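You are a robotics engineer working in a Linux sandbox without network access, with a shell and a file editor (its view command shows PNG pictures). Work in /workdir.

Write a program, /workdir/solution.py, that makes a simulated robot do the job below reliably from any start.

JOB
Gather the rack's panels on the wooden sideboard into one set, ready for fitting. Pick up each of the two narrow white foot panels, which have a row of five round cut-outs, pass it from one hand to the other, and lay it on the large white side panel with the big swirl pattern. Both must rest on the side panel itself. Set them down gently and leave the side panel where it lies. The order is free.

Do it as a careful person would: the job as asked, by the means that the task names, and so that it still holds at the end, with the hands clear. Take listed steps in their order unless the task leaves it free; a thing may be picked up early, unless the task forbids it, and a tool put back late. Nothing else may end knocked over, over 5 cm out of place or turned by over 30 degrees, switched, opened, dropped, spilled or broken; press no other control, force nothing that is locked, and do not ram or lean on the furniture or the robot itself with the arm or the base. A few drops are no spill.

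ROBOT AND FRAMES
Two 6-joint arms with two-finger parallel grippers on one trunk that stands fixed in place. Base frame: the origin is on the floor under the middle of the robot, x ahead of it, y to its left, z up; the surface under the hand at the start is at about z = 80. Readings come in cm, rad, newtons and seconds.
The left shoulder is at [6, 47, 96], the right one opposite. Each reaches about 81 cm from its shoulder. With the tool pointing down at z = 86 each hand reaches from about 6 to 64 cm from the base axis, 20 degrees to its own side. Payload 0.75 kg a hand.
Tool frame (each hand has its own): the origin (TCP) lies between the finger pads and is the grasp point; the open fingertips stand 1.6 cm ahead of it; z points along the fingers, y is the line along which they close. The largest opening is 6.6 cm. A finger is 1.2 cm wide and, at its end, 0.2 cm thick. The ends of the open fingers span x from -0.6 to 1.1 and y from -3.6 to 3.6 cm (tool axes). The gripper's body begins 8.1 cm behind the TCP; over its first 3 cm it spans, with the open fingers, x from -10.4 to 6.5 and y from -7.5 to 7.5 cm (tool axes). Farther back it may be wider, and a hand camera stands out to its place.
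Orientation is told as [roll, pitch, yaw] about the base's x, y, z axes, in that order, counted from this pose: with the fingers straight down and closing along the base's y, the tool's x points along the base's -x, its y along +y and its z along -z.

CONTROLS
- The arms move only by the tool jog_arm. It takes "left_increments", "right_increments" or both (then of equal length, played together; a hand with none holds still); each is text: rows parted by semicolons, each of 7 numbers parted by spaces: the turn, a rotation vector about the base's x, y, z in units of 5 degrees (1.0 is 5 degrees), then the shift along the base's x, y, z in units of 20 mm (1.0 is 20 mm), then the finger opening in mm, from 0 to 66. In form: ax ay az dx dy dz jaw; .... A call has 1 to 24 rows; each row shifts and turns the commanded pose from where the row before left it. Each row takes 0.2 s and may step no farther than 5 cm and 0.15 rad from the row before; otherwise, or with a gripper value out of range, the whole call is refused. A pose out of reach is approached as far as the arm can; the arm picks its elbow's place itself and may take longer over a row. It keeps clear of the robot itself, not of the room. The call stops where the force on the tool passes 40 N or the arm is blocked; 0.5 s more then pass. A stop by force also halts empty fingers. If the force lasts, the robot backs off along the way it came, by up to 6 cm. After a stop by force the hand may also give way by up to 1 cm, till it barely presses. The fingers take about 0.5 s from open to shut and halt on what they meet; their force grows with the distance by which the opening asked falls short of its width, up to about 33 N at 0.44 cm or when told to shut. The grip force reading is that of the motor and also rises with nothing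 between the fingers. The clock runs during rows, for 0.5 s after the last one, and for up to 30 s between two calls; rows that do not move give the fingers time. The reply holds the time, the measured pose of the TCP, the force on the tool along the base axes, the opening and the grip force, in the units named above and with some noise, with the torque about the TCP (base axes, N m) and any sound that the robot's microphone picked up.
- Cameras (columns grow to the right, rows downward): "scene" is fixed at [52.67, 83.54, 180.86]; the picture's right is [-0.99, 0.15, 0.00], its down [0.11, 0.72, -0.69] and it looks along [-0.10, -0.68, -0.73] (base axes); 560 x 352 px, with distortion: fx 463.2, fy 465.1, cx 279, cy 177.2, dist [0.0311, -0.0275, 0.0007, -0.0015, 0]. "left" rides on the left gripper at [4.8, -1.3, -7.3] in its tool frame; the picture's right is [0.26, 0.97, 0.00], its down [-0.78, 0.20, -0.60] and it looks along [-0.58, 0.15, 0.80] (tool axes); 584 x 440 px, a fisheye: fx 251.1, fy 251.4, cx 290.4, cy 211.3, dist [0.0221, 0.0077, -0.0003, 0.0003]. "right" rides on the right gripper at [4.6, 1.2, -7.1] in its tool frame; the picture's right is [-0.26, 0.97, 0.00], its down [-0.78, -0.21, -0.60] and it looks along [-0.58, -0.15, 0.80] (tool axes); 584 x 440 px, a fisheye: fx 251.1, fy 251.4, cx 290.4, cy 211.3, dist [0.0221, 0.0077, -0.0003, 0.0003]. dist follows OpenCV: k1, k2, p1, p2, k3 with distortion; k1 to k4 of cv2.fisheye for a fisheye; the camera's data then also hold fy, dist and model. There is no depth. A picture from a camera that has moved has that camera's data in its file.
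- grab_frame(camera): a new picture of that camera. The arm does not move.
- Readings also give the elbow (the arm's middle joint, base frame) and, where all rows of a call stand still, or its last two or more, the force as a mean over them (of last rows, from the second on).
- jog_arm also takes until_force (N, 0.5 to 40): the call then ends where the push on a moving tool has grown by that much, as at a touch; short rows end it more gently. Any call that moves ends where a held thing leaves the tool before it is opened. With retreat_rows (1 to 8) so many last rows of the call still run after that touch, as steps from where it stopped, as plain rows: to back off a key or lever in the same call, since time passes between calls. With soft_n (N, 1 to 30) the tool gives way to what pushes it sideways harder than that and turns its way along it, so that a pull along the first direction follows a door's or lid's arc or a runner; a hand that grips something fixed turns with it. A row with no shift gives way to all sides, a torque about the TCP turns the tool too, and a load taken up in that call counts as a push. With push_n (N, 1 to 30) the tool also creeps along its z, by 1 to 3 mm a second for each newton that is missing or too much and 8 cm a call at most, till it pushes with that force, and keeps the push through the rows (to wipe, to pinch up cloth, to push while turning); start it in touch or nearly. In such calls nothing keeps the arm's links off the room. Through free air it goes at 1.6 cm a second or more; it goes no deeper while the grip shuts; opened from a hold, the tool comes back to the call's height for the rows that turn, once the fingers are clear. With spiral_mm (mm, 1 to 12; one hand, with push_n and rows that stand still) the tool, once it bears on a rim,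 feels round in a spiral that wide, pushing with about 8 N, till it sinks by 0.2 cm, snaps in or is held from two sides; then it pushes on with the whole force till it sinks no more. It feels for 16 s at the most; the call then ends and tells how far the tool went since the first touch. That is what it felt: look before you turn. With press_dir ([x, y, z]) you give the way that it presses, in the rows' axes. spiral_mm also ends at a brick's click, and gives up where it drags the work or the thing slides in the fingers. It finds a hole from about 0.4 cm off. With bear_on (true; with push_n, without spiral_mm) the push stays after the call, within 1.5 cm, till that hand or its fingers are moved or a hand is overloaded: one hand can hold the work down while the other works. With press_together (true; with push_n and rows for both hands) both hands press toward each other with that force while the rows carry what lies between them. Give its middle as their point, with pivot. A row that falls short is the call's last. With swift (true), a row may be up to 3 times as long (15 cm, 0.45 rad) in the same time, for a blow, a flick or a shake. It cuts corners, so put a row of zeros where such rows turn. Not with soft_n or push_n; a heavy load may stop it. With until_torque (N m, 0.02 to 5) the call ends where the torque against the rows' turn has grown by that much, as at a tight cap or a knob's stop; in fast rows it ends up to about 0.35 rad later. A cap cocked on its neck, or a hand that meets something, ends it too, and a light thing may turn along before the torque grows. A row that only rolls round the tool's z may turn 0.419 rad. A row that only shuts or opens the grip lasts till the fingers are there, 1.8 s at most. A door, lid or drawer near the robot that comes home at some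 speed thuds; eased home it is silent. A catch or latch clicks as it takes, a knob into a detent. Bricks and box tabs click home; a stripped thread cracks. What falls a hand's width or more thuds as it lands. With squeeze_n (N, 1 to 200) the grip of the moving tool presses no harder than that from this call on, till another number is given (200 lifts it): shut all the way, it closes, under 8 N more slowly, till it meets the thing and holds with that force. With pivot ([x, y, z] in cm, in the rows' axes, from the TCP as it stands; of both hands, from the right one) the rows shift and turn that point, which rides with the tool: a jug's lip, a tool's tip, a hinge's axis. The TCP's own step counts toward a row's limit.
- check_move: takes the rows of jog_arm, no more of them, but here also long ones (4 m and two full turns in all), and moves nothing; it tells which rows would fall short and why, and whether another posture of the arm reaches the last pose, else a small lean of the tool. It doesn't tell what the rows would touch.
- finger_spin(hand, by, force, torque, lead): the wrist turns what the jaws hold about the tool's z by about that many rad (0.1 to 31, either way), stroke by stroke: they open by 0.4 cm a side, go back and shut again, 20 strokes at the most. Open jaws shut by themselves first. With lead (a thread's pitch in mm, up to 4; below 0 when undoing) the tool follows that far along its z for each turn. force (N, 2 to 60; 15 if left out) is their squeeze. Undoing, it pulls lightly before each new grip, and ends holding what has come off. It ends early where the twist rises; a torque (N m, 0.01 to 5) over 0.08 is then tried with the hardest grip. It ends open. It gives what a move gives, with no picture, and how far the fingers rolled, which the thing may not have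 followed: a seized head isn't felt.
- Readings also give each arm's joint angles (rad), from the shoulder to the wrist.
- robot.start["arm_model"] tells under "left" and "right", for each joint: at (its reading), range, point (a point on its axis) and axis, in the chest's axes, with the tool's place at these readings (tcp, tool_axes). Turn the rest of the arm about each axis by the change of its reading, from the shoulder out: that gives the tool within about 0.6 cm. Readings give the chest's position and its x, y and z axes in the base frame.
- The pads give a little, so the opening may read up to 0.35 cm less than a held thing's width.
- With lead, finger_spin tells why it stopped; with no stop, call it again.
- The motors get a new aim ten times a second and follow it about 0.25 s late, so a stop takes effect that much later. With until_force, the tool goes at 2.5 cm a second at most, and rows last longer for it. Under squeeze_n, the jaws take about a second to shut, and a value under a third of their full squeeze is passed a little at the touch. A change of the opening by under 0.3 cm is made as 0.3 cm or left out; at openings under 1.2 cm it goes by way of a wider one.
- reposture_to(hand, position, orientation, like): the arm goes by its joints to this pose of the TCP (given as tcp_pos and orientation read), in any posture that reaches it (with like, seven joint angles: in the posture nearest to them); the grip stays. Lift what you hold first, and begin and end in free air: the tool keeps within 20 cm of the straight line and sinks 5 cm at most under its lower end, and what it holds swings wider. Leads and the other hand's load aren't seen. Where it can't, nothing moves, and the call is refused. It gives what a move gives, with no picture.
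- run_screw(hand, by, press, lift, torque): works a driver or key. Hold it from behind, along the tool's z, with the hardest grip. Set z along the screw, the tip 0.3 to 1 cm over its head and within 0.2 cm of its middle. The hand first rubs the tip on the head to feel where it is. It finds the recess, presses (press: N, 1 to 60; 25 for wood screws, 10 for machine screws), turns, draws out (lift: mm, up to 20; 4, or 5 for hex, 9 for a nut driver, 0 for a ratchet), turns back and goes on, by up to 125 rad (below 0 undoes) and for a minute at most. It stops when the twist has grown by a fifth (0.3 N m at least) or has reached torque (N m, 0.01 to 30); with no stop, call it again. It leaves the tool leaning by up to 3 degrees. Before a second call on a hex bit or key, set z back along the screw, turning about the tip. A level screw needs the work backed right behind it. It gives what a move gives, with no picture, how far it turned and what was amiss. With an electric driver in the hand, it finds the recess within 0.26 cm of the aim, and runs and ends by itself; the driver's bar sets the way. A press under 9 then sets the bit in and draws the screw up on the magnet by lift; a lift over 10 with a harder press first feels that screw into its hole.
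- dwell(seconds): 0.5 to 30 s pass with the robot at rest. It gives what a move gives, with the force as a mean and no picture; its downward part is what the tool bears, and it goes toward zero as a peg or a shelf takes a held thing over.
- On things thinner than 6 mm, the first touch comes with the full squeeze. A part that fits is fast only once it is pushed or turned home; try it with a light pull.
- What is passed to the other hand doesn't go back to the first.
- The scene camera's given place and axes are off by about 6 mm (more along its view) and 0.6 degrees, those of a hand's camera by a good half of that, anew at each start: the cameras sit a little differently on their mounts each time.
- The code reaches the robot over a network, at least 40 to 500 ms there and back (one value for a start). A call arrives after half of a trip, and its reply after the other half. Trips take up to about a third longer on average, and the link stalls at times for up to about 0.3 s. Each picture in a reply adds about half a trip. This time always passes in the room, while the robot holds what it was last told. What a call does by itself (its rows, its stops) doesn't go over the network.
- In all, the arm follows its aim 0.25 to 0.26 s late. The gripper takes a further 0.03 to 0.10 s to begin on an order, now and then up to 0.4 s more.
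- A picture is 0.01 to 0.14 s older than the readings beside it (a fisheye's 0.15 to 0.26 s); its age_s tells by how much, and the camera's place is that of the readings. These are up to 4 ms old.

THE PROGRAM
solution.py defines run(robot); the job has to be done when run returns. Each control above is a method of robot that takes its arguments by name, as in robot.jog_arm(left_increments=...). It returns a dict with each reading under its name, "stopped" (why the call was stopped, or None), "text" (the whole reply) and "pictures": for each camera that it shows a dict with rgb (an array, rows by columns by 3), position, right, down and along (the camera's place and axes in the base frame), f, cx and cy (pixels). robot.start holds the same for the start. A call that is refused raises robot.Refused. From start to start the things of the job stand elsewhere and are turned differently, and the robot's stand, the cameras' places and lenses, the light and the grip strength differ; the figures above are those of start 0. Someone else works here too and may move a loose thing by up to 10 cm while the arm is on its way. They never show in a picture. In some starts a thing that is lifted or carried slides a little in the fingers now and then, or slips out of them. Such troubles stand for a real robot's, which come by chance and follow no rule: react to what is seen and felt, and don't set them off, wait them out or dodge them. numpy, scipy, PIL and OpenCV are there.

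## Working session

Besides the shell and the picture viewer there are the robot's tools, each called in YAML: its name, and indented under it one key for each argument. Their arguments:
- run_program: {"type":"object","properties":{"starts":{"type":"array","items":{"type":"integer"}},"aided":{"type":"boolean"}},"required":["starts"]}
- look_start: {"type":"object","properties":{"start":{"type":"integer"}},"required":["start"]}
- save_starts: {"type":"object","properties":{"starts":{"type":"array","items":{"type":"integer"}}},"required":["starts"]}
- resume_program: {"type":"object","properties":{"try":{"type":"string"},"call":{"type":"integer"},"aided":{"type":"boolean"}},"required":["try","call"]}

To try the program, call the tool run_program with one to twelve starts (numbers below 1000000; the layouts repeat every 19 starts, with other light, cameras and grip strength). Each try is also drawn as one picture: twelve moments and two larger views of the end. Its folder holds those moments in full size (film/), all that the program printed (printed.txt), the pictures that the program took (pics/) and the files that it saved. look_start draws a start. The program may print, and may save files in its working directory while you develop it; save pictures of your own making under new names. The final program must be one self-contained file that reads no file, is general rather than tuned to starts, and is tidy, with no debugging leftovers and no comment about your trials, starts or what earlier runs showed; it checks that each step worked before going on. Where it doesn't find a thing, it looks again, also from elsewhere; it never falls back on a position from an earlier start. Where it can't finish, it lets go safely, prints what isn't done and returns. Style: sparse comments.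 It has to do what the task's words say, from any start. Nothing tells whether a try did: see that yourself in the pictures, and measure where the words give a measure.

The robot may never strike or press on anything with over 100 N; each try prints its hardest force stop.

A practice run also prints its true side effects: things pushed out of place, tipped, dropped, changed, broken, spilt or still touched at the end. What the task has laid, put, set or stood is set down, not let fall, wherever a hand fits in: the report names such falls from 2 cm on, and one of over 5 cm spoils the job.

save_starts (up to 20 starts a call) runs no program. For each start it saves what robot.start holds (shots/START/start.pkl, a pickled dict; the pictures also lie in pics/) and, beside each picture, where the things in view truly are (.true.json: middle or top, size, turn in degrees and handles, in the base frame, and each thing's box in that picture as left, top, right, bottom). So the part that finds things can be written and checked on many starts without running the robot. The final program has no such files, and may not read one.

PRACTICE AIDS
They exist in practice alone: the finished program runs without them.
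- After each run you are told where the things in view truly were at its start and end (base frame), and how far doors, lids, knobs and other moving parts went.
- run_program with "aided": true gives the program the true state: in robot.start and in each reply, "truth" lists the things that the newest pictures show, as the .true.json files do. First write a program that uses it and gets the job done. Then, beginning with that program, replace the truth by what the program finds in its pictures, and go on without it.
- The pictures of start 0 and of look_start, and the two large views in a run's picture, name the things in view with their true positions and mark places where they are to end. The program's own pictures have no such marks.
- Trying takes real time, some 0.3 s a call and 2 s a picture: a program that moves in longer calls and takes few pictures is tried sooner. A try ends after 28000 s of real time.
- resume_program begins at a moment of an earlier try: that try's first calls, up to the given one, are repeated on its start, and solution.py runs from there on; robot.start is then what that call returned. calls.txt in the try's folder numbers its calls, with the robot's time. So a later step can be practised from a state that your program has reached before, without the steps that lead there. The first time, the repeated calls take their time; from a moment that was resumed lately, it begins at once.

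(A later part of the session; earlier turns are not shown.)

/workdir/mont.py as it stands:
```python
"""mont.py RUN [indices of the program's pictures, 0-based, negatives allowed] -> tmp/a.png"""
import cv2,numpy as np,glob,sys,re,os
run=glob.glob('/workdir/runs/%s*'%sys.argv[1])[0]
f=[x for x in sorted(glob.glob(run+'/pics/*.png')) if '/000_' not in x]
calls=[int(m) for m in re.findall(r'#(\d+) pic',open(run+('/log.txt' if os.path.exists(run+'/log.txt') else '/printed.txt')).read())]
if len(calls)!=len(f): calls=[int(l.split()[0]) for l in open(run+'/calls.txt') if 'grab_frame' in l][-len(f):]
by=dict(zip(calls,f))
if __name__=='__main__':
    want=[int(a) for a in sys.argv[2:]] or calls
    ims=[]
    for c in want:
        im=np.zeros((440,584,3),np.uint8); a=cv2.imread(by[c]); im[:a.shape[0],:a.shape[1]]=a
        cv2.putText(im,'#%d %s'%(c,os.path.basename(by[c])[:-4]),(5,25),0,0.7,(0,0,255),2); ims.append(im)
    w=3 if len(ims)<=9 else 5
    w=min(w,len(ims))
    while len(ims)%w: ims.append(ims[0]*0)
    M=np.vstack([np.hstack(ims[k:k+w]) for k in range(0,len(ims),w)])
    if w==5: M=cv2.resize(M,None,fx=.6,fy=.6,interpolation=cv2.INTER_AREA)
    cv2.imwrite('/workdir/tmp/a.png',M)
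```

```bash
cd /workdir && sed -n '/== hand_over/,$p' runs/011_start32/log.txt | cut -c1-190 | head -75; python3 mont.py 011_start32 17 19 21 $(grep -o "#[0-9]* pic right" runs/011_start32/log.txt | sed -n 3,5p | tr -dc '0-9\n')
```

```text
== hand_over left right
== carry left [44.00 0.00 90.50 | r0.0 p0.0 y-90.0]
  #15 t25.2 l rows24 -> [47.59, 9.52, 92.06] F[-15.5, 11.8, -2.6] w0.22 g33 
  #16 t26.3 l rows2 -> [47.63, 9.42, 92.07] F[-13.4, 10.3, -1.8] w0.22 g32 
== check_grip left
      TRUTH [('foot', [43.9, 0.7, 90.4], -3.0, 4), ('side', [48.0, 5.0, 81.5], -180.0, 0), ('foot', [37.9, -34.9, 81.5], 24.0, 0)]
  #17 pic left
      find FOOT 0.2s 145/0.65/0 [43.82 0.19 90.18 | r-1.3 p0.9 y-90.4] [145, 145, 144]
      off_grip [-0.06  0.01  0.16] [-0.39 -0.71 -0.07]
== take right [43.82 0.19 90.18 | r1.3 p-0.9 y89.6] left
  #18 t29.6 r rows11 -> [47.94, -12.02, 98.96] F[-18.4, -12.9, -5.3] w6.59 g0 
      TRUTH [('foot', [43.8, 0.7, 90.4], -3.0, 4), ('side', [48.0, 5.0, 81.5], -180.0, 0), ('foot', [37.9, -34.9, 81.5], 24.0, 0)]
  #19 pic right
      find FOOT 0.3s 358/0.53/0 [43.01 1.22 88.95 | r-0.1 p-3.2 y89.3] [349, -166, -177, -274]
      find FOOT 0.9s 359/0.53/0 [43.00 1.23 88.95 | r-0.1 p-3.2 y89.3] [353, 233, -88, -126, -149, -162, -166]
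      off_grip [-0.24 -1.4   9.07] [ 2.24  3.03 -0.14]
  #20 t32.6 r rows4 -> [46.43, -9.61, 93.09] F[19.6, 14.4, -0.8] w2.59 g0 
      nudge [-1.43  2.38 -5.14] err [-0.09 -0.04 -0.74] [-0.5  0.3  0.2] dq [  46  -41  253   30 -275  -42] got [  51   -3  211   39 -262  -49] way [ 1.  1. -1.  1.  1. -1.] sag [0.1  0.16 1
      TRUTH [('foot', [43.8, 0.7, 90.3], -3.0, 4), ('side', [48.0, 5.0, 81.5], -180.0, 0), ('foot', [37.9, -34.9, 81.5], 24.0, 0)]
  #21 pic right
      find FOOT 0.4s 62/0.27/0 [42.97 1.28 89.03 | r-0.8 p-3.1 y89.3] [62, 62, 57, -108, -195, -232, -236]
      find FOOT 0.9s 88/0.37/0 [42.82 -10.73 88.42 | r-1.7 p-3.2 y89.3] [83, -95, -106, -170, -219, -232, -323]
Trying again: the foot panel is no longer there
== back_off left right
  #22 t35.3 r rows2 -> [46.4, -9.62, 93.17] F[9.1, 6.8, -4.4] w2.59 g0 
  #23 t36.8 r rows4 -> [46.4, -9.61, 93.22] F[8.7, 6.9, -3.9] w2.59 g0 
  #24 t38.7 r rows6 -> [46.5, -10.13, 95.13] F[4.2, 2.9, -7.2] w2.59 g0 
      nudge [-0.  -0.5  1.2] err [ 0.1  -0.02  0.71] [ 0.4 -0.6  0.1] dq [ -8 -21  -5  -3  27   2] got [-11 -33  -9  -2  30   0] way [0. 0. 0. 0. 0. 0.] sag [0.03 0.2  1.07]
  #25 t40.3 r rows5 -> [46.39, -12.97, 101.59] F[1.5, 2.0, -7.2] w2.59 g0 
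== park right
  #26 t43.2 r rows11 -> [42.18, -32.43, 98.27] F[14.7, 6.8, 1.8] w6.59 g0 
== hand_over left right
== carry left [44.00 0.00 90.50 | r0.0 p0.0 y-90.0]
  #27 t44.9 l rows5 -> [47.84, 9.12, 91.73] F[9.6, -6.8, 0.3] w0.22 g34 
== check_grip left
      TRUTH [('foot', [44.1, 0.4, 90.0], -3.0, 3), ('side', [48.0, 5.0, 81.5], -180.0, 0), ('foot', [37.9, -34.9, 81.5], 24.0, 0)]
  #28 pic left
      find FOOT 0.3s 151/0.67/0 [44.11 -0.15 89.86 | r-0.4 p0.6 y-90.1] [151, 151, 146, -13, -23, -55, -66]
      off_grip [-0.05  0.    0.12] [-0.67 -0.98 -0.11]
== take right [44.11 -0.15 89.86 | r0.4 p-0.6 y89.9] left
  #29 t48.4 r rows11 -> [47.96, -12.02, 98.62] F[-17.0, -13.6, -5.8] w6.59 g0 
      TRUTH [('foot', [44.1, 0.4, 90.1], -3.0, 3), ('side', [48.0, 5.0, 81.5], -180.0, 0), ('foot', [37.9, -34.9, 81.5], 24.0, 0)]
  #30 pic right
      find FOOT 0.2s 355/0.53/0 [43.28 0.92 88.69 | r-0.7 p-2.8 y89.5] [339, -150, -153, -247]
      find FOOT 0.6s 355/0.53/0 [43.28 0.92 88.69 | r-0.7 p-2.8 y89.5] [345, 195, -85, -150, -153, -166, -173]
      off_grip [-0.14 -1.24  8.83] [ 1.74  2.83 -0.13]
  #31 t51.0 r rows4 -> [46.7, -9.83, 93.29] F[16.9, 10.9, 1.1] w2.59 g0 
      nudge [-1.21  2.13 -4.95] err [-0.06 -0.   -0.41] [-0.2  0.   0.2] dq [  39  -27  221   33 -247  -39] got [  44    1  187   40 -238  -47] way [ 1.  1. -1.  1.  1. -1.] sag [0.2  0.09 1
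  #32 pic right
      find FOOT 0.3s 73/0.28/0 [43.25 1.06 88.84 | r-2.2 p-2.8 y89.6] [70, 70, 66, -68, -146, -284]
      find FOOT 0.8s 109/0.41/0 [43.17 -10.95 88.29 | r-2.9 p-2.8 y89.6] [109, -89, -126, -153, -168, -210, -237]
      off_grip [11.66 -0.05  3.12] [2.23 0.24 0.28]
  #33 t54.3 r rows6 -> [46.94, -10.36, 95.15] F[2.6, 2.8, -8.6] w2.59 g0 
      nudge [-0.02 -0.5   1.2 ] err [ 0.25 -0.1   0.63] [ 0.1 -0.6  0.1] dq [ -8 -21  -5  -2  27   2] got [-11 -22 -23  -7  39   1] way [ 1.   0.1  1.   1.  -1.  -1. ] sag [-0.04  0.24  1.12
  #34 t56.0 r rows5 -> [46.77, -12.69, 101.83] F[0.0, 0.7, -8.0] w2.59 g0 
  #35 t57.7 r rows5 -> [46.09, -23.31, 96.12] F[17.0, 8.2, 0.4] w6.59 g0 
  #36 pic right
      find FOOT 0.4s 85/0.28/0 [42.73 -10.98 88.19 | r-2.8 p-2.6 y89.8] [5, -49, -124, -190, -198, -203, -242]
      find FOOT 1.0s 293/0.47/0 [42.79 1.17 88.64 | r-2.3 p-2.5 y89.6] [290, 288, -101, -138, -165, -178, -182]
      off_grip [-12.5   -0.14   6.79] [ 0.12 -0.32  0.06]
  #37 t61.0 r rows5 -> [46.04, -10.82, 97.62] F[-14.4, -12.1, -3.6] w6.59 g0 
      TRUTH [('foot', [44.1, 0.4, 90.2], -3.0, 3), ('side', [48.0, 5.0, 81.5], -180.0, 0), ('foot', [37.9, -34.9, 81.5], 24.0, 0)]
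  #38 pic right
      find FOOT 0.4s 375/0.54/0 [43.41 1.00 88.87 | r-2.3 p-2.5 y89.4] [366, -28, -184, -222, -227, -275]
      find FOOT 0.9s 375/0.54/0 [43.41 1.00 88.87 | r-2.3 p-2.5 y89.4] [371, 51, -15, -92, -127, -188, -199]
      off_grip [0.46 0.44 7.5 ] [-1.19 -0.37  0.34]
  #39 t63.9 r rows3 -> [46.8, -9.74, 94.14] F[-14.3, -10.5, -0.7] w2.59 g0 
      nudge [ 0.64  1.05 -3.64] err [ 0.07 -0.01  0.12] [0.2 0.3 0.1] dq [  8  74   0  12 -54  -6] got [  3  82 -21  17 -40  -9] way [ 1.  1. -1. -1.  1.  1.] sag [ 0.06 -0.01  0.51]
  #40 pic right
      find FOOT 0.4s 78/0.28/0 [43.33 1.05 88.86 | r-2.3 p-2.4 y89.6] [78, 75, 75, 71, 68]
      find FOOT 0.9s 127/0.45/0 [43.24 -10.95 88.38 | r-2.7 p-2.5 y89.6] [127, -103, -162, -177, -190, -203, -224]
      off_grip [12.04 -0.14  3.9 ] [ 0.65 -0.23  0.02]
  #41 t67.5 r rows7 -> [46.84, -10.33, 94.78] F[2.4, 2.7, -8.1] w2.59 g0 
      nudge [-0.05 -0.5   1.2 ] err [ 0.09 -0.14 -0.6 ] [-0.5  0.9  0.1] dq [ -8 -22  -4  -2  27   1] got [-10  -4 -18   0  42   0] way [ 1.  1. -1.  1. -1. -1.] sag [-0.04  0.16  1.13]
  #42 t69.2 r rows5 -> [46.59, -13.02, 101.37] F[1.1, 1.1, -8.9] w2.59 g0 
```

```bash
cd /workdir && cat build.sh && wc -l src/*.py && cat src/a_geom.py src/b_vision.py
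```

```text
#!/bin/bash
cd /workdir
cat src/a_geom.py src/b_vision.py src/c_fingers.py src/d_arm.py src/e_job.py > vis.py
if [ "$1" = final ]; then cp vis.py solution.py; else cat vis.py src/z_debug.py > solution.py; fi
python3 -c "import solution"
   99 src/a_geom.py
  299 src/b_vision.py
   44 src/c_fingers.py
  139 src/d_arm.py
  265 src/e_job.py
   99 src/z_debug.py
  945 total
"""Pass both foot panels from hand to hand and lay them across the rims of the side panel.

Lengths are in cm. Poses are 4 x 4 matrices. A panel's frame lies in the middle of its floor,
z up; x runs along a foot panel, and from rim to rim on the side panel.
"""
import cv2
import numpy as np
from numpy.linalg import inv, norm
from scipy.ndimage import map_coordinates
from scipy.spatial.transform import Rotation

TABLE_Z = 80.0
FLOOR = 0.25                    # a panel's floor above what it lies on
FOOT_RIM, FOOT_RIM_TOP = 3.65, 1.0
SIDE_RIM, SIDE_RIM_TOP = 11.55, 1.95
PITCH = 6.0                     # between a foot panel's cut-outs
TIP = 1.6                       # fingertips ahead of the TCP
DOWN = np.diag([-1.0, 1.0, -1.0])
PINCH = np.array([0.5, 0, TIP])  # lowest corner of the fingertips when the tool leans
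WRIST, REACH = np.array([0, 0, -20.0]), 59.5     # in the tool frame; from the shoulder
JOINTS = [0, 1, 3, 4, 5, 6]
PLAY = np.array([3.3, 16, 8, 3.2, 5.5, 3.2]) / 1000     # rad by which friction holds each joint back
GRIP_AT, LEAN = 9.0, np.radians(20)
WIDE, NARROW, AJAR = 66, 26, 14  # finger openings, mm
CARRY_Z, HOVER_Z = 90.5, 88.5
PEG = 6.5                       # half of a foot panel's width over its pegs
SLOT, LAID_Z = 7.6, SIDE_RIM_TOP + FLOOR
WALL, LAMP_Y, LAMP_Z = 22.0, 58.0, 106.0    # behind and right of the side panel; wrist height under the lamp


def pose(position=(0, 0, 0), axes=np.eye(3)):
    T = np.eye(4)
    T[:3, :3], T[:3, 3] = axes, position
    return T


def turn(vector):
    return Rotation.from_rotvec(vector).as_matrix()


def turn_of(axes):
    return Rotation.from_matrix(axes).as_rotvec()


def flat(x, y, z, yaw=0.0):
    return pose((x, y, z), turn([0, 0, yaw]))


def shifted(T, by):
    return pose(T[:3, 3] + by, T[:3, :3])


def apply(T, points):
    return np.asarray(points, float) @ T[:3, :3].T + T[:3, 3]


def yaw_of(T):
    return np.arctan2(T[1, 0], T[0, 0])


def tilt_of(T):
    return np.arccos(np.clip(T[2, 2], -1, 1))


def gap(A, B):
    return norm(A[:2, 3] - B[:2, 3])


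def facing(T, direction):
    """The same panel pose, turned end for end if need be to point along the direction."""
    return T if T[:3, 0] @ direction >= 0 else T @ flat(0, 0, 0, np.pi)


def levelled(T, z):
    return flat(T[0, 3], T[1, 3], z, yaw_of(T))


def farthest(foot):
    """The largest x that a foot panel takes up, with its pegs."""
    return foot[0, 3] + 17 * abs(foot[0, 0]) + PEG * abs(foot[0, 1])


def twist(A, B):
    return np.r_[B[:3, 3] - A[:3, 3], turn_of(B[:3, :3] @ A[:3, :3].T)]


def twisted(T, by):
    return pose(T[:3, 3] + by[:3], turn(by[3:]) @ T[:3, :3])


def in_steps(poses, size):
    """A path through the poses in steps of at most size cm and size / 30 rad."""
    path = poses[:1]
    for a, b in zip(poses, poses[1:]):
        whole = twist(a, b)
        count = int(max(norm(whole[:3]), 30 * norm(whole[3:])) / size) + 1
        path += [twisted(a, whole * (k + 1) / count) for k in range(count)]
    return path

# ---------------------------------------------------------------- panel models

def wheel(x, y, wide=1.0, tall=1.0):
    """Depth inside the holes of one round cut-out; negative on the plastic."""
    r = np.hypot(x / wide, y / tall)
    rings = np.minimum(2.535 - r, np.maximum(r - 1.52, 1.04 - r))
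    return np.minimum(rings, np.minimum(abs(x), abs(y)) - 0.22)


def swirl(x, y):
    r = np.hypot(x, y)
    phase = (np.arctan2(y, x) + 0.0835 * r + np.pi / 16 - 0.01) % (np.pi / 8) - np.pi / 16
    arms = abs(phase) * r / np.hypot(1, 0.0835 * r) - 0.35
    return np.minimum(np.minimum(9.0 - r, np.maximum(r - 6.5, 5.63 - r)), arms)


def foot_holes(x, y):
    return wheel(x - PITCH * np.clip(np.round(x / PITCH), -2, 2), y)


def side_holes(x, y):
    return np.maximum.reduce([swirl(x, y), wheel(abs(x) - 7.25, y - 10.6),
                              wheel(abs(x) - 7.25, y + 10.65, 1.25, 0.8)])


def outline(holes, spacing):
    """Points on the holes' edges, with normals that point into the holes."""
    axis = np.arange(-15, 15, 0.025)
    contours, _ = cv2.findContours((holes(*np.meshgrid(axis, axis)) > 0).astype(np.uint8),
                                   cv2.RETR_LIST, cv2.CHAIN_APPROX_NONE)
    x, y = axis[np.vstack(contours)[::int(spacing / 0.028), 0]].T
    e = 0.08
    slope = np.c_[holes(x + e, y) - holes(x - e, y), holes(x, y + e) - holes(x, y - e), 0 * x] / (2 * e)
    size = norm(slope, axis=1)
    smooth = size > 0.78
    normals = slope[smooth] / size[smooth, None]
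    points = np.c_[x, y, 0 * x][smooth] - normals * holes(x, y)[smooth, None]
    return points, normals


class Model:
    """A panel as edge points, and as round marks (kind, x, y) by which it is first found.

    Its pattern repeats under the aliases; the marks leave its turn open by the turns.
    """

    def __init__(self, holes, spacing, marks, across, rim, top, half_turn, aliases, turns):
        points, normals = outline(holes, spacing)
        out, along = np.eye(3)[across], np.eye(3)[1 - across]
        run = np.outer(np.arange(-13, 13.1, 2 * spacing), along) + [0, 0, top]
        for middle in (-rim, rim):
            for side in (-1, 1):
                points = np.vstack([points, run + out * (middle + 0.15 * side)])
                normals = np.vstack([normals, np.tile(side * out, (len(run), 1))])
        self.points, self.normals = points, normals
        self.tangents = np.cross([0, 0, 1.0], normals)
        self.marks, self.half_turn, self.aliases, self.turns = marks, half_turn, aliases, turns
        self.repeat = 20 if half_turn else 2


MARKS = {"wheel": outline(wheel, 0.1), "swirl": outline(swirl, 0.2)}
FOOT = Model(foot_holes, 0.25, [("wheel", PITCH * k, 0.0) for k in range(-2, 3)],
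             1, FOOT_RIM, FOOT_RIM_TOP, True, [flat(PITCH * k, 0, 0) for k in (-3, -2, -1, 1, 2, 3)], [0.0])
SIDE = Model(side_holes, 0.4, [("swirl", 0.0, 0.0), ("wheel", -7.25, 10.6), ("wheel", 7.25, 10.6)],
             0, SIDE_RIM, SIDE_RIM_TOP, False, [flat(0, 0, 0, k * np.pi / 8) for k in range(1, 16)],
             np.linspace(-0.18, 0.18, 9))


def mark_kernel(kind, step):
    """A mark's edge directions, as doubled angles, averaged over all its turns."""
    points, normals = MARKS[kind]
    radius = norm(points, axis=1)
    slant = np.exp(2j * (np.arctan2(normals[:, 1], normals[:, 0]) - np.arctan2(points[:, 1], points[:, 0])))
    radii = np.arange(0.5, radius.max() + 0.5, 0.05)
    profile = np.exp(-0.5 * ((radii[:, None] - radius) / 0.13) ** 2) @ slant / radii
    half = int(radii[-1] / step)
    x, y = np.meshgrid(*[np.arange(-half, half + 1) * step] * 2)
    kernel = np.interp(np.hypot(x, y), radii, profile, left=0, right=0) * np.exp(2j * np.arctan2(y, x))
    return kernel / abs(kernel).sum()


# ---------------------------------------------------------------- pictures

def camera_pose(picture):
    return pose(picture["position"], np.array([picture["right"], picture["down"], picture["along"]]).T)


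def sample(image, uv):
    return map_coordinates(image, [uv[..., 1], uv[..., 0]], order=1, mode="constant")


class Fit:
    """A panel's pose in a picture: score sums the edges' support, quality is its mean."""

    def __init__(self, T, support):
        self.T = T
        self.score = float(np.sum(support - 0.2))
        self.quality = float(np.mean(support)) if len(support) else 0.0


class View:
    def __init__(self, picture, offset=(0, 0, 0)):
        self.picture = picture
        self.camera = shifted(camera_pose(picture), offset)
        self.fisheye = picture["model"] == "fisheye"
        self.sharp = 16 if self.fisheye else 1      # pixels per cm from which an edge counts in full
        rgb = cv2.GaussianBlur(np.asarray(picture["rgb"], np.float32), (0, 0), 0.8 if self.fisheye else 0.5)
        self.bright, white = rgb.max(2), rgb.min(2)
        level = np.percentile(white, 92)
        robot = (self.bright < 0.42 * level) & (self.bright - white < 0.22 * self.bright + 3)
        robot = cv2.morphologyEx(robot.astype(np.uint8), cv2.MORPH_OPEN, np.ones((5, 5)))
        self.clear = (cv2.dilate(robot, np.ones((7, 7))) == 0).astype(np.float32)
        self.gy, self.gx = np.gradient(white)
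        self.noise = max(0.008 * level, 2.0 * np.median(np.hypot(self.gx, self.gy)[self.clear > 0]))

    def project(self, points):
        p, k = self.picture, self.picture["dist"]
        x, y, z = np.moveaxis((points - self.camera[:3, 3]) @ self.camera[:3, :3], -1, 0)
        r = np.hypot(x, y) + 1e-9
        angle = np.arctan2(r, z)
        if self.fisheye:
            a2 = np.minimum(angle, 1.5) ** 2
            scale = angle * (1 + a2 * (k[0] + a2 * (k[1] + a2 * (k[2] + a2 * k[3])))) / r
            u, v = x * scale, y * scale
        else:
            t = np.tan(np.minimum(angle, 0.95))
            x, y, t2 = x * t / r, y * t / r, t * t
            scale = 1 + t2 * (k[0] + t2 * (k[1] + t2 * k[4]))
            u = x * scale + 2 * k[2] * x * y + k[3] * (t2 + 2 * x * x)
            v = y * scale + 2 * k[3] * x * y + k[2] * (t2 + 2 * y * y)
        return np.stack([p["f"] * u + p["cx"], p["fy"] * v + p["cy"]], -1)

    def hide(self, foot):
        """Leave out what a foot panel covers."""
        run = np.linspace(-17, 17, 18)
        for near, far in zip(run, run[1:]):
            block = [(x, y, z) for x in (near, far) for y in (-3.9, 3.9) for z in (0, FOOT_RIM_TOP)]
            cv2.fillConvexPoly(self.clear, cv2.convexHull(self.project(apply(foot, block)).astype(np.int32)), 0)

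    def edges(self, model, T):
        """The model's edge points that show: index, pixel, normal in the picture, pixels per cm."""
        uv = self.project(apply(T, model.points))
        along = self.project(apply(T, model.points + 0.05 * model.tangents)) - uv
        out = (self.project(apply(T, model.points + 0.05 * model.normals)) - uv) / 0.05
        normal = along[:, ::-1] * [1, -1] / (norm(along, axis=1, keepdims=True) + 1e-9)
        zoom = np.sum(normal * out, 1)
        shown = np.flatnonzero((sample(self.clear, uv) > 0.9) & (abs(zoom) > 1.2))
        return shown, uv[shown], (normal * np.sign(zoom)[:, None])[shown], abs(zoom[shown])

    def slopes(self, uv, normal):
        gx, gy = sample(self.gx, uv), sample(self.gy, uv)
        return gx * normal[..., 0] + gy * normal[..., 1], gy * normal[..., 0] - gx * normal[..., 1]

    def judge(self, model, T):
        _, uv, normal, _ = self.edges(model, T)
        across, along = self.slopes(uv, normal)
        support = (across ** 2 - along ** 2) / (across ** 2 + along ** 2 + self.noise ** 2)
        return Fit(T, np.where((across > 0) & (support > 0), 0.6 * support, support))

    def solve(self, T, guess, points, residual, weight, slack):
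        """One Gauss-Newton step, held to the guess by the slack in height and tilt."""
        pivot = pose(points.mean(0))

        def moved(x):
            return T @ pivot @ pose(x[3:], turn(x[:3])) @ inv(pivot)

        def errors(x):
            M = moved(x)
            off = inv(guess @ pivot) @ M @ pivot
            held = np.r_[turn_of(off[:3, :3]) / [slack[1], slack[1], 0.3], off[:3, 3] / [5, 5, slack[0]]]
            return np.r_[weight * residual(self.project(apply(M, points))), held]

        now = errors(np.zeros(6))
        jacobian = np.stack([(errors(1e-4 * e) - now) / 1e-4 for e in np.eye(6)], 1)
        return moved(-np.linalg.lstsq(jacobian, now, rcond=None)[0])

    def refine(self, model, T, guess, slack):
        for reach in (0.45, 0.35, 0.28, 0.22, 0.16, 0.12, 0.1):
            shown, uv, normal, zoom = self.edges(model, T)
            if len(shown) < 40:
                break
            spread = np.maximum(reach * zoom, 1.0)
            offsets = np.linspace(-1.5, 1.5, 19) * spread[:, None]
            across, along = self.slopes(uv[:, None] + offsets[..., None] * normal[:, None], normal[:, None])
            size = np.maximum(abs(across) - 0.7 * abs(along), 0)
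            left, middle, right = size[:, :-2], size[:, 1:-1], size[:, 2:]
            merit = middle / (middle + 2 * self.noise) * ((middle >= left) & (middle > right))
            merit *= np.where(across[:, 1:-1] < 0, 1, 0.55) * np.exp(-0.5 * np.linspace(-4 / 3, 4 / 3, 17) ** 2)
            best = np.arange(len(shown)), merit.argmax(1)
            bend = np.maximum(2 * middle[best] - left[best] - right[best], 1e-6)
            found = offsets[:, 1:-1][best] + np.clip(0.5 * (right[best] - left[best]) / bend, -1, 1) * spread / 6
            target = uv + found[:, None] * normal
            weight = 0.3 * merit[best] * np.minimum(zoom / self.sharp, 1) / np.hypot(1, 2 * found / spread)
            T = self.solve(T, guess, model.points[shown], lambda q: np.sum((q - target) * normal, 1), weight, slack)
        return self.judge(model, T)

    def mark_maps(self, kinds, plane, half, step):
        """How well each kind of mark fits at each cell of a grid on the plane."""
        x, y = np.meshgrid(*[np.arange(-h, h, step) for h in half])
        uv = self.project(apply(plane, np.stack([x, y, 0 * x], -1))).astype(np.float32)
        gx, gy = (cv2.remap(g * self.clear, uv, None, cv2.INTER_LINEAR) for g in (self.gx, self.gy))
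        dy, dx = np.gradient(uv, axis=(0, 1))
        slope = gx * dx[..., 0] + gy * dx[..., 1] + 1j * (gx * dy[..., 0] + gy * dy[..., 1])
        power = gx ** 2 + gy ** 2
        field = slope ** 2 / (abs(slope) ** 2 + 1e-9) * power / (power + self.noise ** 2)
        maps = {}
        for kind in kinds:
            kernel = mark_kernel(kind, step)
            maps[kind] = sum(cv2.filter2D(np.float32(part(field)), -1, np.float32(part(kernel)),
                                          borderType=cv2.BORDER_CONSTANT) for part in (np.real, np.imag))
        return maps

    def layouts(self, model, plane, room, swing, most):
        """The likeliest placings of the model's marks about the plane's origin, as (worth, pose, pixels)."""
        distance = norm(plane[:3, 3] - self.camera[:3, 3])
        step = float(np.clip(distance / self.picture["f"], 0.08, 0.18))
        spots = np.array([m[1:] for m in model.marks])
        half = np.add(room, [15.5, 3.5 + 12 * np.sin(min(swing, 1.6))] if model is FOOT else 16.5)
        maps = self.mark_maps({m[0] for m in model.marks}, plane, half, step)
        near = 2 * int(0.55 / step) + 1
        spread = {kind: cv2.dilate(m, np.ones((near, near))) for kind, m in maps.items()}
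        swing = min(swing, np.pi / 2 if model.half_turn else np.pi)
        yaws, scales = (a.ravel() for a in np.meshgrid(np.arange(-swing, swing, 0.035), [0.92, 0.96, 1, 1.04, 1.08]))
        arms = (spots @ [1, 1j]) * (scales * np.exp(1j * yaws))[:, None]
        rows = []
        for k, (kind, _, _) in enumerate(model.marks):
            peaks = np.argwhere((maps[kind] == spread[kind]) & (maps[kind] > 0.1))
            for i, j in peaks[np.argsort(-maps[kind][tuple(peaks.T)])[:25]]:
                centres = (j * step - half[0]) + 1j * (i * step - half[1]) - arms[:, k]
                at = centres[:, None] + arms
                cells = np.stack([at.real + half[0], at.imag + half[1]], -1) / step
                worth = sum((sample(spread[m[0]], cells[:, n]) + 0.3 * sample(maps[m[0]], cells[:, n]))
                            * (3 if m[0] == "swirl" else 1) for n, m in enumerate(model.marks))
                worth[(abs(centres.real) > room[0]) | (abs(centres.imag) > room[1])] = 0
                best = worth.argmax()
                rows.append((worth[best], centres[best], yaws[best], cells[best]))
        kept = []
        for worth, centre, yaw, cells in sorted(rows, key=lambda row: -row[0]):
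            if worth < 0.15 or len(kept) == most:
                break
            apart = [((centre - c) * np.exp(-1j * a), np.sin(yaw - a)) for _, c, a, _ in kept]
            if any(abs(d.real) < model.repeat and abs(d.imag) < 2 and abs(a) < 0.15 for d, a in apart):
                continue
            seen = []
            for (kind, x, y), cell in zip(model.marks, cells):
                j, i = np.maximum(np.round(cell).astype(int) - near // 2, 0)
                patch = maps[kind][i:i + near, j:j + near]
                if patch.size and patch.max() > 0.12:
                    top = np.unravel_index(patch.argmax(), patch.shape)
                    spot = [(j + top[1]) * step - half[0], (i + top[0]) * step - half[1], 0]
                    seen.append([x, y, 0, *self.project(apply(plane, spot)), patch.max()])
            if seen:
                kept.append((worth, centre, yaw, np.array(seen)))
        return [(worth, plane @ flat(c.real, c.imag, 0, yaw), seen) for worth, c, yaw, seen in kept]

    def best_of(self, model, poses):
        return max((self.judge(model, T) for T in poses), key=lambda fit: fit.score, default=None)

    def best_alias(self, model, fit, plane, room, slack):
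        poses = [fit.T @ alias for alias in model.aliases]
        other = self.best_of(model, [T for T in poses if np.all(abs(apply(inv(plane), T[:3, 3])[:2]) < room)])
        if other is None or other.score < 0.6 * fit.score:
            return fit
        return max(fit, self.refine(model, other.T, other.T, slack), key=lambda fit: fit.score)

    def find(self, model, plane, room, swing=np.pi, heights=(0.0,), most=4):
        """Fits of the model, best first, whose middle is within room of the plane's origin."""
        slack = (1.5, 0.07) if self.fisheye else (0.4, 0.006)
        layouts = [row for h in heights for row in self.layouts(model, plane @ flat(0, 0, h), room, swing, most)]
        fits = [self.refine(model, plane, plane, slack)]
        for _, guess, seen in sorted(layouts, key=lambda row: -row[0])[:most + len(heights)]:
            T = guess
            for _ in range(2):
                T = self.solve(T, guess, seen[:, :3], lambda q: (q - seen[:, 3:5]).ravel(),
                               np.repeat(2 * seen[:, 5], 2), slack)
            T = self.best_of(model, [T @ flat(0, 0, 0, by) for by in model.turns]).T
            fits.append(self.refine(model, T, guess, slack))
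        fits = [self.best_alias(model, fit, plane, room, slack) for fit in fits]
        return sorted(fits, key=lambda fit: -fit.score)

    def best(self, model, plane, room, swing=np.pi, heights=(-1.5, 1.5), accept=lambda T: True):
        """The best sound fit, or None."""
        for fit in self.find(model, plane, room, swing, heights):
            if fit.score > 50 and fit.quality > (0.4 if self.fisheye else 0.3) and accept(fit.T):
                return fit
        return None

    def track(self, model, expected, close=False, accept=lambda T: True):
        """The pose of a panel that should be as expected but may have been moved, or None.

        From close by one cut-out looks like the next, so there the nearest fit stands.
        """
        swing, heights = (0.02, (-1.4, -0.7, 0, 0.7, 1.4)) if close else (0.15, (-2, 0, 2))
        fit = self.best(model, expected, (2.9, 2.9), swing, heights, accept)
        if fit is None or not close:
            other = self.best(model, expected, (14, 14), np.pi, (-1.5, 0, 1.5), accept)
            if fit is None or (other is not None and other.score > 1.1 * fit.score):
                fit = other
        return None if fit is None else facing(fit.T, expected[:3, 0])
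```

```bash
cd /workdir && cat src/c_fingers.py src/d_arm.py
```

```text
def finger_outline(width):
    """Points on the edges of both fingers, their directions, and a point inside each (tool frame)."""
    near, far = np.array([0.5, 0, TIP]), np.array([-0.5, 0, TIP])
    lines = [(near + [0, 0.18, 0], np.array([0.362, 0.97, -2.0]), np.linspace(0.1, 1, 14)),
             (far, np.array([-0.962, 0.27, -2.5]), np.linspace(0.1, 1, 14)),
             (near, far - near, np.linspace(0.15, 0.85, 10))]
    points = np.vstack([start + np.outer(shares, run) for start, run, shares in lines])
    runs = np.vstack([np.tile(run / norm(run), (len(shares), 1)) for _, run, shares in lines])
    inside = np.tile([0.2, 0.3, 0.2], (len(points), 1))
    half, mirror = np.array([0, width / 2, 0]), np.array([1, -1, 1])
    return [np.vstack([a, a * mirror]) for a in (points + half, runs, inside + half)]


def camera_error(picture, tool, width):
    """How far the camera truly lies from its given place (tool axes), judged by the fingers, and the share of them seen."""
    view = View(picture)
    points, runs, inside = finger_outline(width)

    def pixels(error, of=points):
        return view.project(apply(tool, of - np.asarray(error)[..., None, :]))

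    along = pixels(np.zeros(3), points + 0.05 * runs) - pixels(np.zeros(3))
    normal = along[:, ::-1] * [1, -1] / norm(along, axis=1, keepdims=True)
    normal *= np.sign(np.sum(normal * (pixels(np.zeros(3)) - pixels(np.zeros(3), inside)), 1))[:, None]

    def rise(image, uv, normal):
        return sample(image, uv + normal) - sample(image, uv - normal)

    steps = np.arange(-1.3, 1.31, 0.1)
    grid = np.stack(np.meshgrid(steps, steps, 1.6 * steps[::2]), -1).reshape(-1, 3) @ (inv(tool) @ view.camera)[:3, :3].T
    shade = np.log(cv2.GaussianBlur(view.bright, (0, 0), 1.2) + 10)
    error = grid[np.tanh(4 * rise(shade, pixels(grid), 1.5 * normal)).mean(1).argmax()]
    for reach in (4.0, 3.0, 2.0):
        offsets = np.arange(-reach, reach + 0.01, 0.1)
        uv = pixels(error)
        rises = rise(view.bright, uv[:, None] + offsets[:, None] * normal[:, None], normal[:, None])
        found = offsets[rises.argmax(1)]
        seen = (rises.max(1) > 3 * view.noise) & (abs(found) < reach - 0.05)
        weight = seen / np.hypot(1, 3 * found / reach)
        jacobian = np.stack([np.sum((pixels(error + 0.01 * e) - uv) * normal, 1) / 0.01 for e in np.eye(3)], 1)
        error = error + np.linalg.lstsq(jacobian * weight[:, None], found * weight, rcond=None)[0]
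    return error, np.mean(seen & (abs(found) < 1))

class Trouble(Exception):
    """A step did not work out."""


class Arm:
    """One arm. Its readings are some degrees off, so it works by what its own camera sees."""

    def __init__(self, robot, hand, arms):
        self.robot, self.hand, self.arms = robot, hand, arms
        self.side = 1 if hand == "left" else -1
        start = robot.start
        model = {key: np.array(start["arm_model"][hand][key])[JOINTS] for key in ("at", "axis", "point")}
        self.zero, self.axes, self.points = model["at"], model["axis"], model["point"] + start["chest position"]
        self.shoulder = self.points[1]
        self.read(start)
        self.aim, self.jaw = self.tool, WIDE
        self.sag = np.zeros(6)      # from the tool to its command, apart from friction
        self.way = np.zeros(6)      # -1 to 1: where each joint's command stands in its play
        self.mount = inv(self.tool) @ camera_pose(start["pictures"][hand])
        self.error, self.trust = camera_error(start["pictures"][hand], self.tool, self.width)
        self.held = None            # pose of the held panel in the tool frame
        self.lamp_y = -np.inf

    def read(self, reply):
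        axes = Rotation.from_euler("xyz", reply[self.hand + "_orientation"]).as_matrix() @ DOWN
        self.tool = pose(reply[self.hand + "_tcp_pos"], axes)
        self.joints = np.array(reply[self.hand + "_joint angles"])[JOINTS]
        self.width = reply[self.hand + "_width"]

    @property
    def holding(self):
        return self.held is not None and 0.08 < self.width < 0.6

    def look(self):
        picture = self.robot.grab_frame(camera=self.hand)["pictures"][self.hand]
        self.tool = camera_pose(picture) @ inv(self.mount)
        if self.trust < 0.85 and self.width > 6:
            self.error, self.trust = max((self.error, self.trust), camera_error(picture, self.tool, self.width),
                                         key=lambda found: found[1])
        return View(picture, self.tool[:3, :3] @ self.error)

    def jacobian(self):
        T, columns = np.eye(4), []
        for axis, point, angle in zip(self.axes, self.points, self.joints - self.zero):
            about = T[:3, :3] @ axis
            columns.append(np.r_[np.cross(about, self.tool[:3, 3] - apply(T, point)), about])
            T = T @ pose(point, turn(angle * axis)) @ pose(-point)
        return np.array(columns).T

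    def stretch(self, tool):
        return norm(apply(tool, WRIST) - self.shoulder)

    def allowed(self, tool):
        """The pose, kept under the lamp and drawn in to where the arm reaches."""
        wrist = apply(tool, WRIST)
        drop = min(0, LAMP_Z + max(0, wrist[1] - self.lamp_y) - wrist[2])
        out = wrist + [0, 0, drop] - self.shoulder
        share = min(1, np.sqrt(max(0, REACH ** 2 - out[2] ** 2)) / norm(out[:2]))
        return shifted(tool, [*(share - 1) * out[:2], drop])

    def play(self, path):
        rows = [np.r_[np.degrees(step[3:]) / 5, step[:3] / 2, self.jaw] for step in map(twist, path, path[1:])]
        text = ";".join(" ".join("%.5f" % n for n in row) for row in rows)
        try:
            reply = self.robot.jog_arm(**{self.hand + "_increments": text})
        except self.robot.Refused as refusal:
            raise Trouble("the %s arm refused to move: %s" % (self.hand, refusal)) from None
        for arm in self.arms:
            arm.read(reply)
        self.aim = path[-1]
        if reply["stopped"] or "out of reach" in reply["text"]:
            self.aim, self.way = twisted(self.tool, self.sag), np.zeros(6)
            raise Trouble("the %s arm stopped: %s" % (self.hand, reply["stopped"] or "out of reach"))

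    def follow(self, poses, jaw=None, speed=3.5, rest=1, touching=False):
        """Lead the tool through the poses, by at most speed cm a row."""
        self.jaw = self.jaw if jaw is None else jaw
        path = in_steps([self.aim] + [twisted(T, self.sag) for T in poses], speed)
        path = in_steps([self.aim] + [self.allowed(T) for T in path[1:]], speed + 0.5)
        path += [path[-1]] * rest
        for first in range(0, len(path) - 1, 24):
            self.play(path[first:first + 25])
        jacobian = self.jacobian()
        for step in map(twist, path, path[1:]):
            self.way = np.clip(self.way + np.linalg.solve(jacobian, step) / PLAY, -1, 1)
        if not touching:
            self.sag = twist(self.tool, self.aim) - jacobian @ (PLAY * self.way)

    def nudge(self, target, **how):
        """A short, exact move: each joint is led past its goal by its play."""
        jacobian = self.jacobian()
        way = np.clip(self.way + np.linalg.solve(jacobian, twist(self.tool, target)) / 0.0015, -1, 1)
        self.follow([twisted(target, jacobian @ (PLAY * way))], **how)

    def set_jaw(self, jaw):
        """Open or shut the fingers, once the hand has stopped pressing on what it touches."""
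        self.follow([self.tool], touching=True)
        self.way = np.zeros(6)
        self.follow([], jaw=jaw, rest=4, touching=True)

    def draw_back(self):
        self.nudge(self.tool @ pose((0, 0, -1.3)), speed=0.6)
        self.follow([self.tool @ pose((0, 0, -by)) for by in (1.2, 3, 8)], jaw=NARROW)

    def let_go(self):
        self.set_jaw(max(self.jaw, AJAR))
        self.held = None
        self.draw_back()

    def put_down(self):
        """Lower the held panel where it is until it meets something, and let go."""
        for _ in range(12):
            height = self.tool[2, 3]
            self.nudge(shifted(self.tool, [0, 0, -1.2]), speed=0.5, touching=True)
            if height - self.tool[2, 3] < 0.4:
                break
        self.let_go()

    def face(self, point, distance=27.0):
        """Go where the camera sees the point, as steeply as the arm's reach allows."""
        heading = turn([0, 0, np.arctan2(*(point - self.shoulder)[1::-1])])
        for lean in np.radians(np.arange(15, 52, 3)):
            axes = heading @ turn([0, -lean, 0])
            camera = point + distance * axes @ turn([0, -0.26, 0])[:, 2]
            tool = pose(camera - axes @ DOWN @ self.mount[:3, 3], axes @ DOWN)
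            if self.stretch(tool) < REACH - 3:
                break
        self.follow([tool], jaw=WIDE)

    def grip(self, panel, height):
        """The tool pose on the way to the panel's rim, with the fingertips this high above its floor."""
        place = (-GRIP_AT - height * np.tan(LEAN), self.side * FOOT_RIM, height)
        return panel @ pose(place, turn([0, -LEAN, 0]) @ DOWN) @ pose(-PINCH)

    def off_grip(self, panel):
        """Where the fingertips are from that way: along and across the rim, and above the floor."""
        x, y, height = apply(inv(panel) @ self.tool, PINCH)
        return np.array([x + GRIP_AT + height * np.tan(LEAN), y - self.side * FOOT_RIM, height])
```

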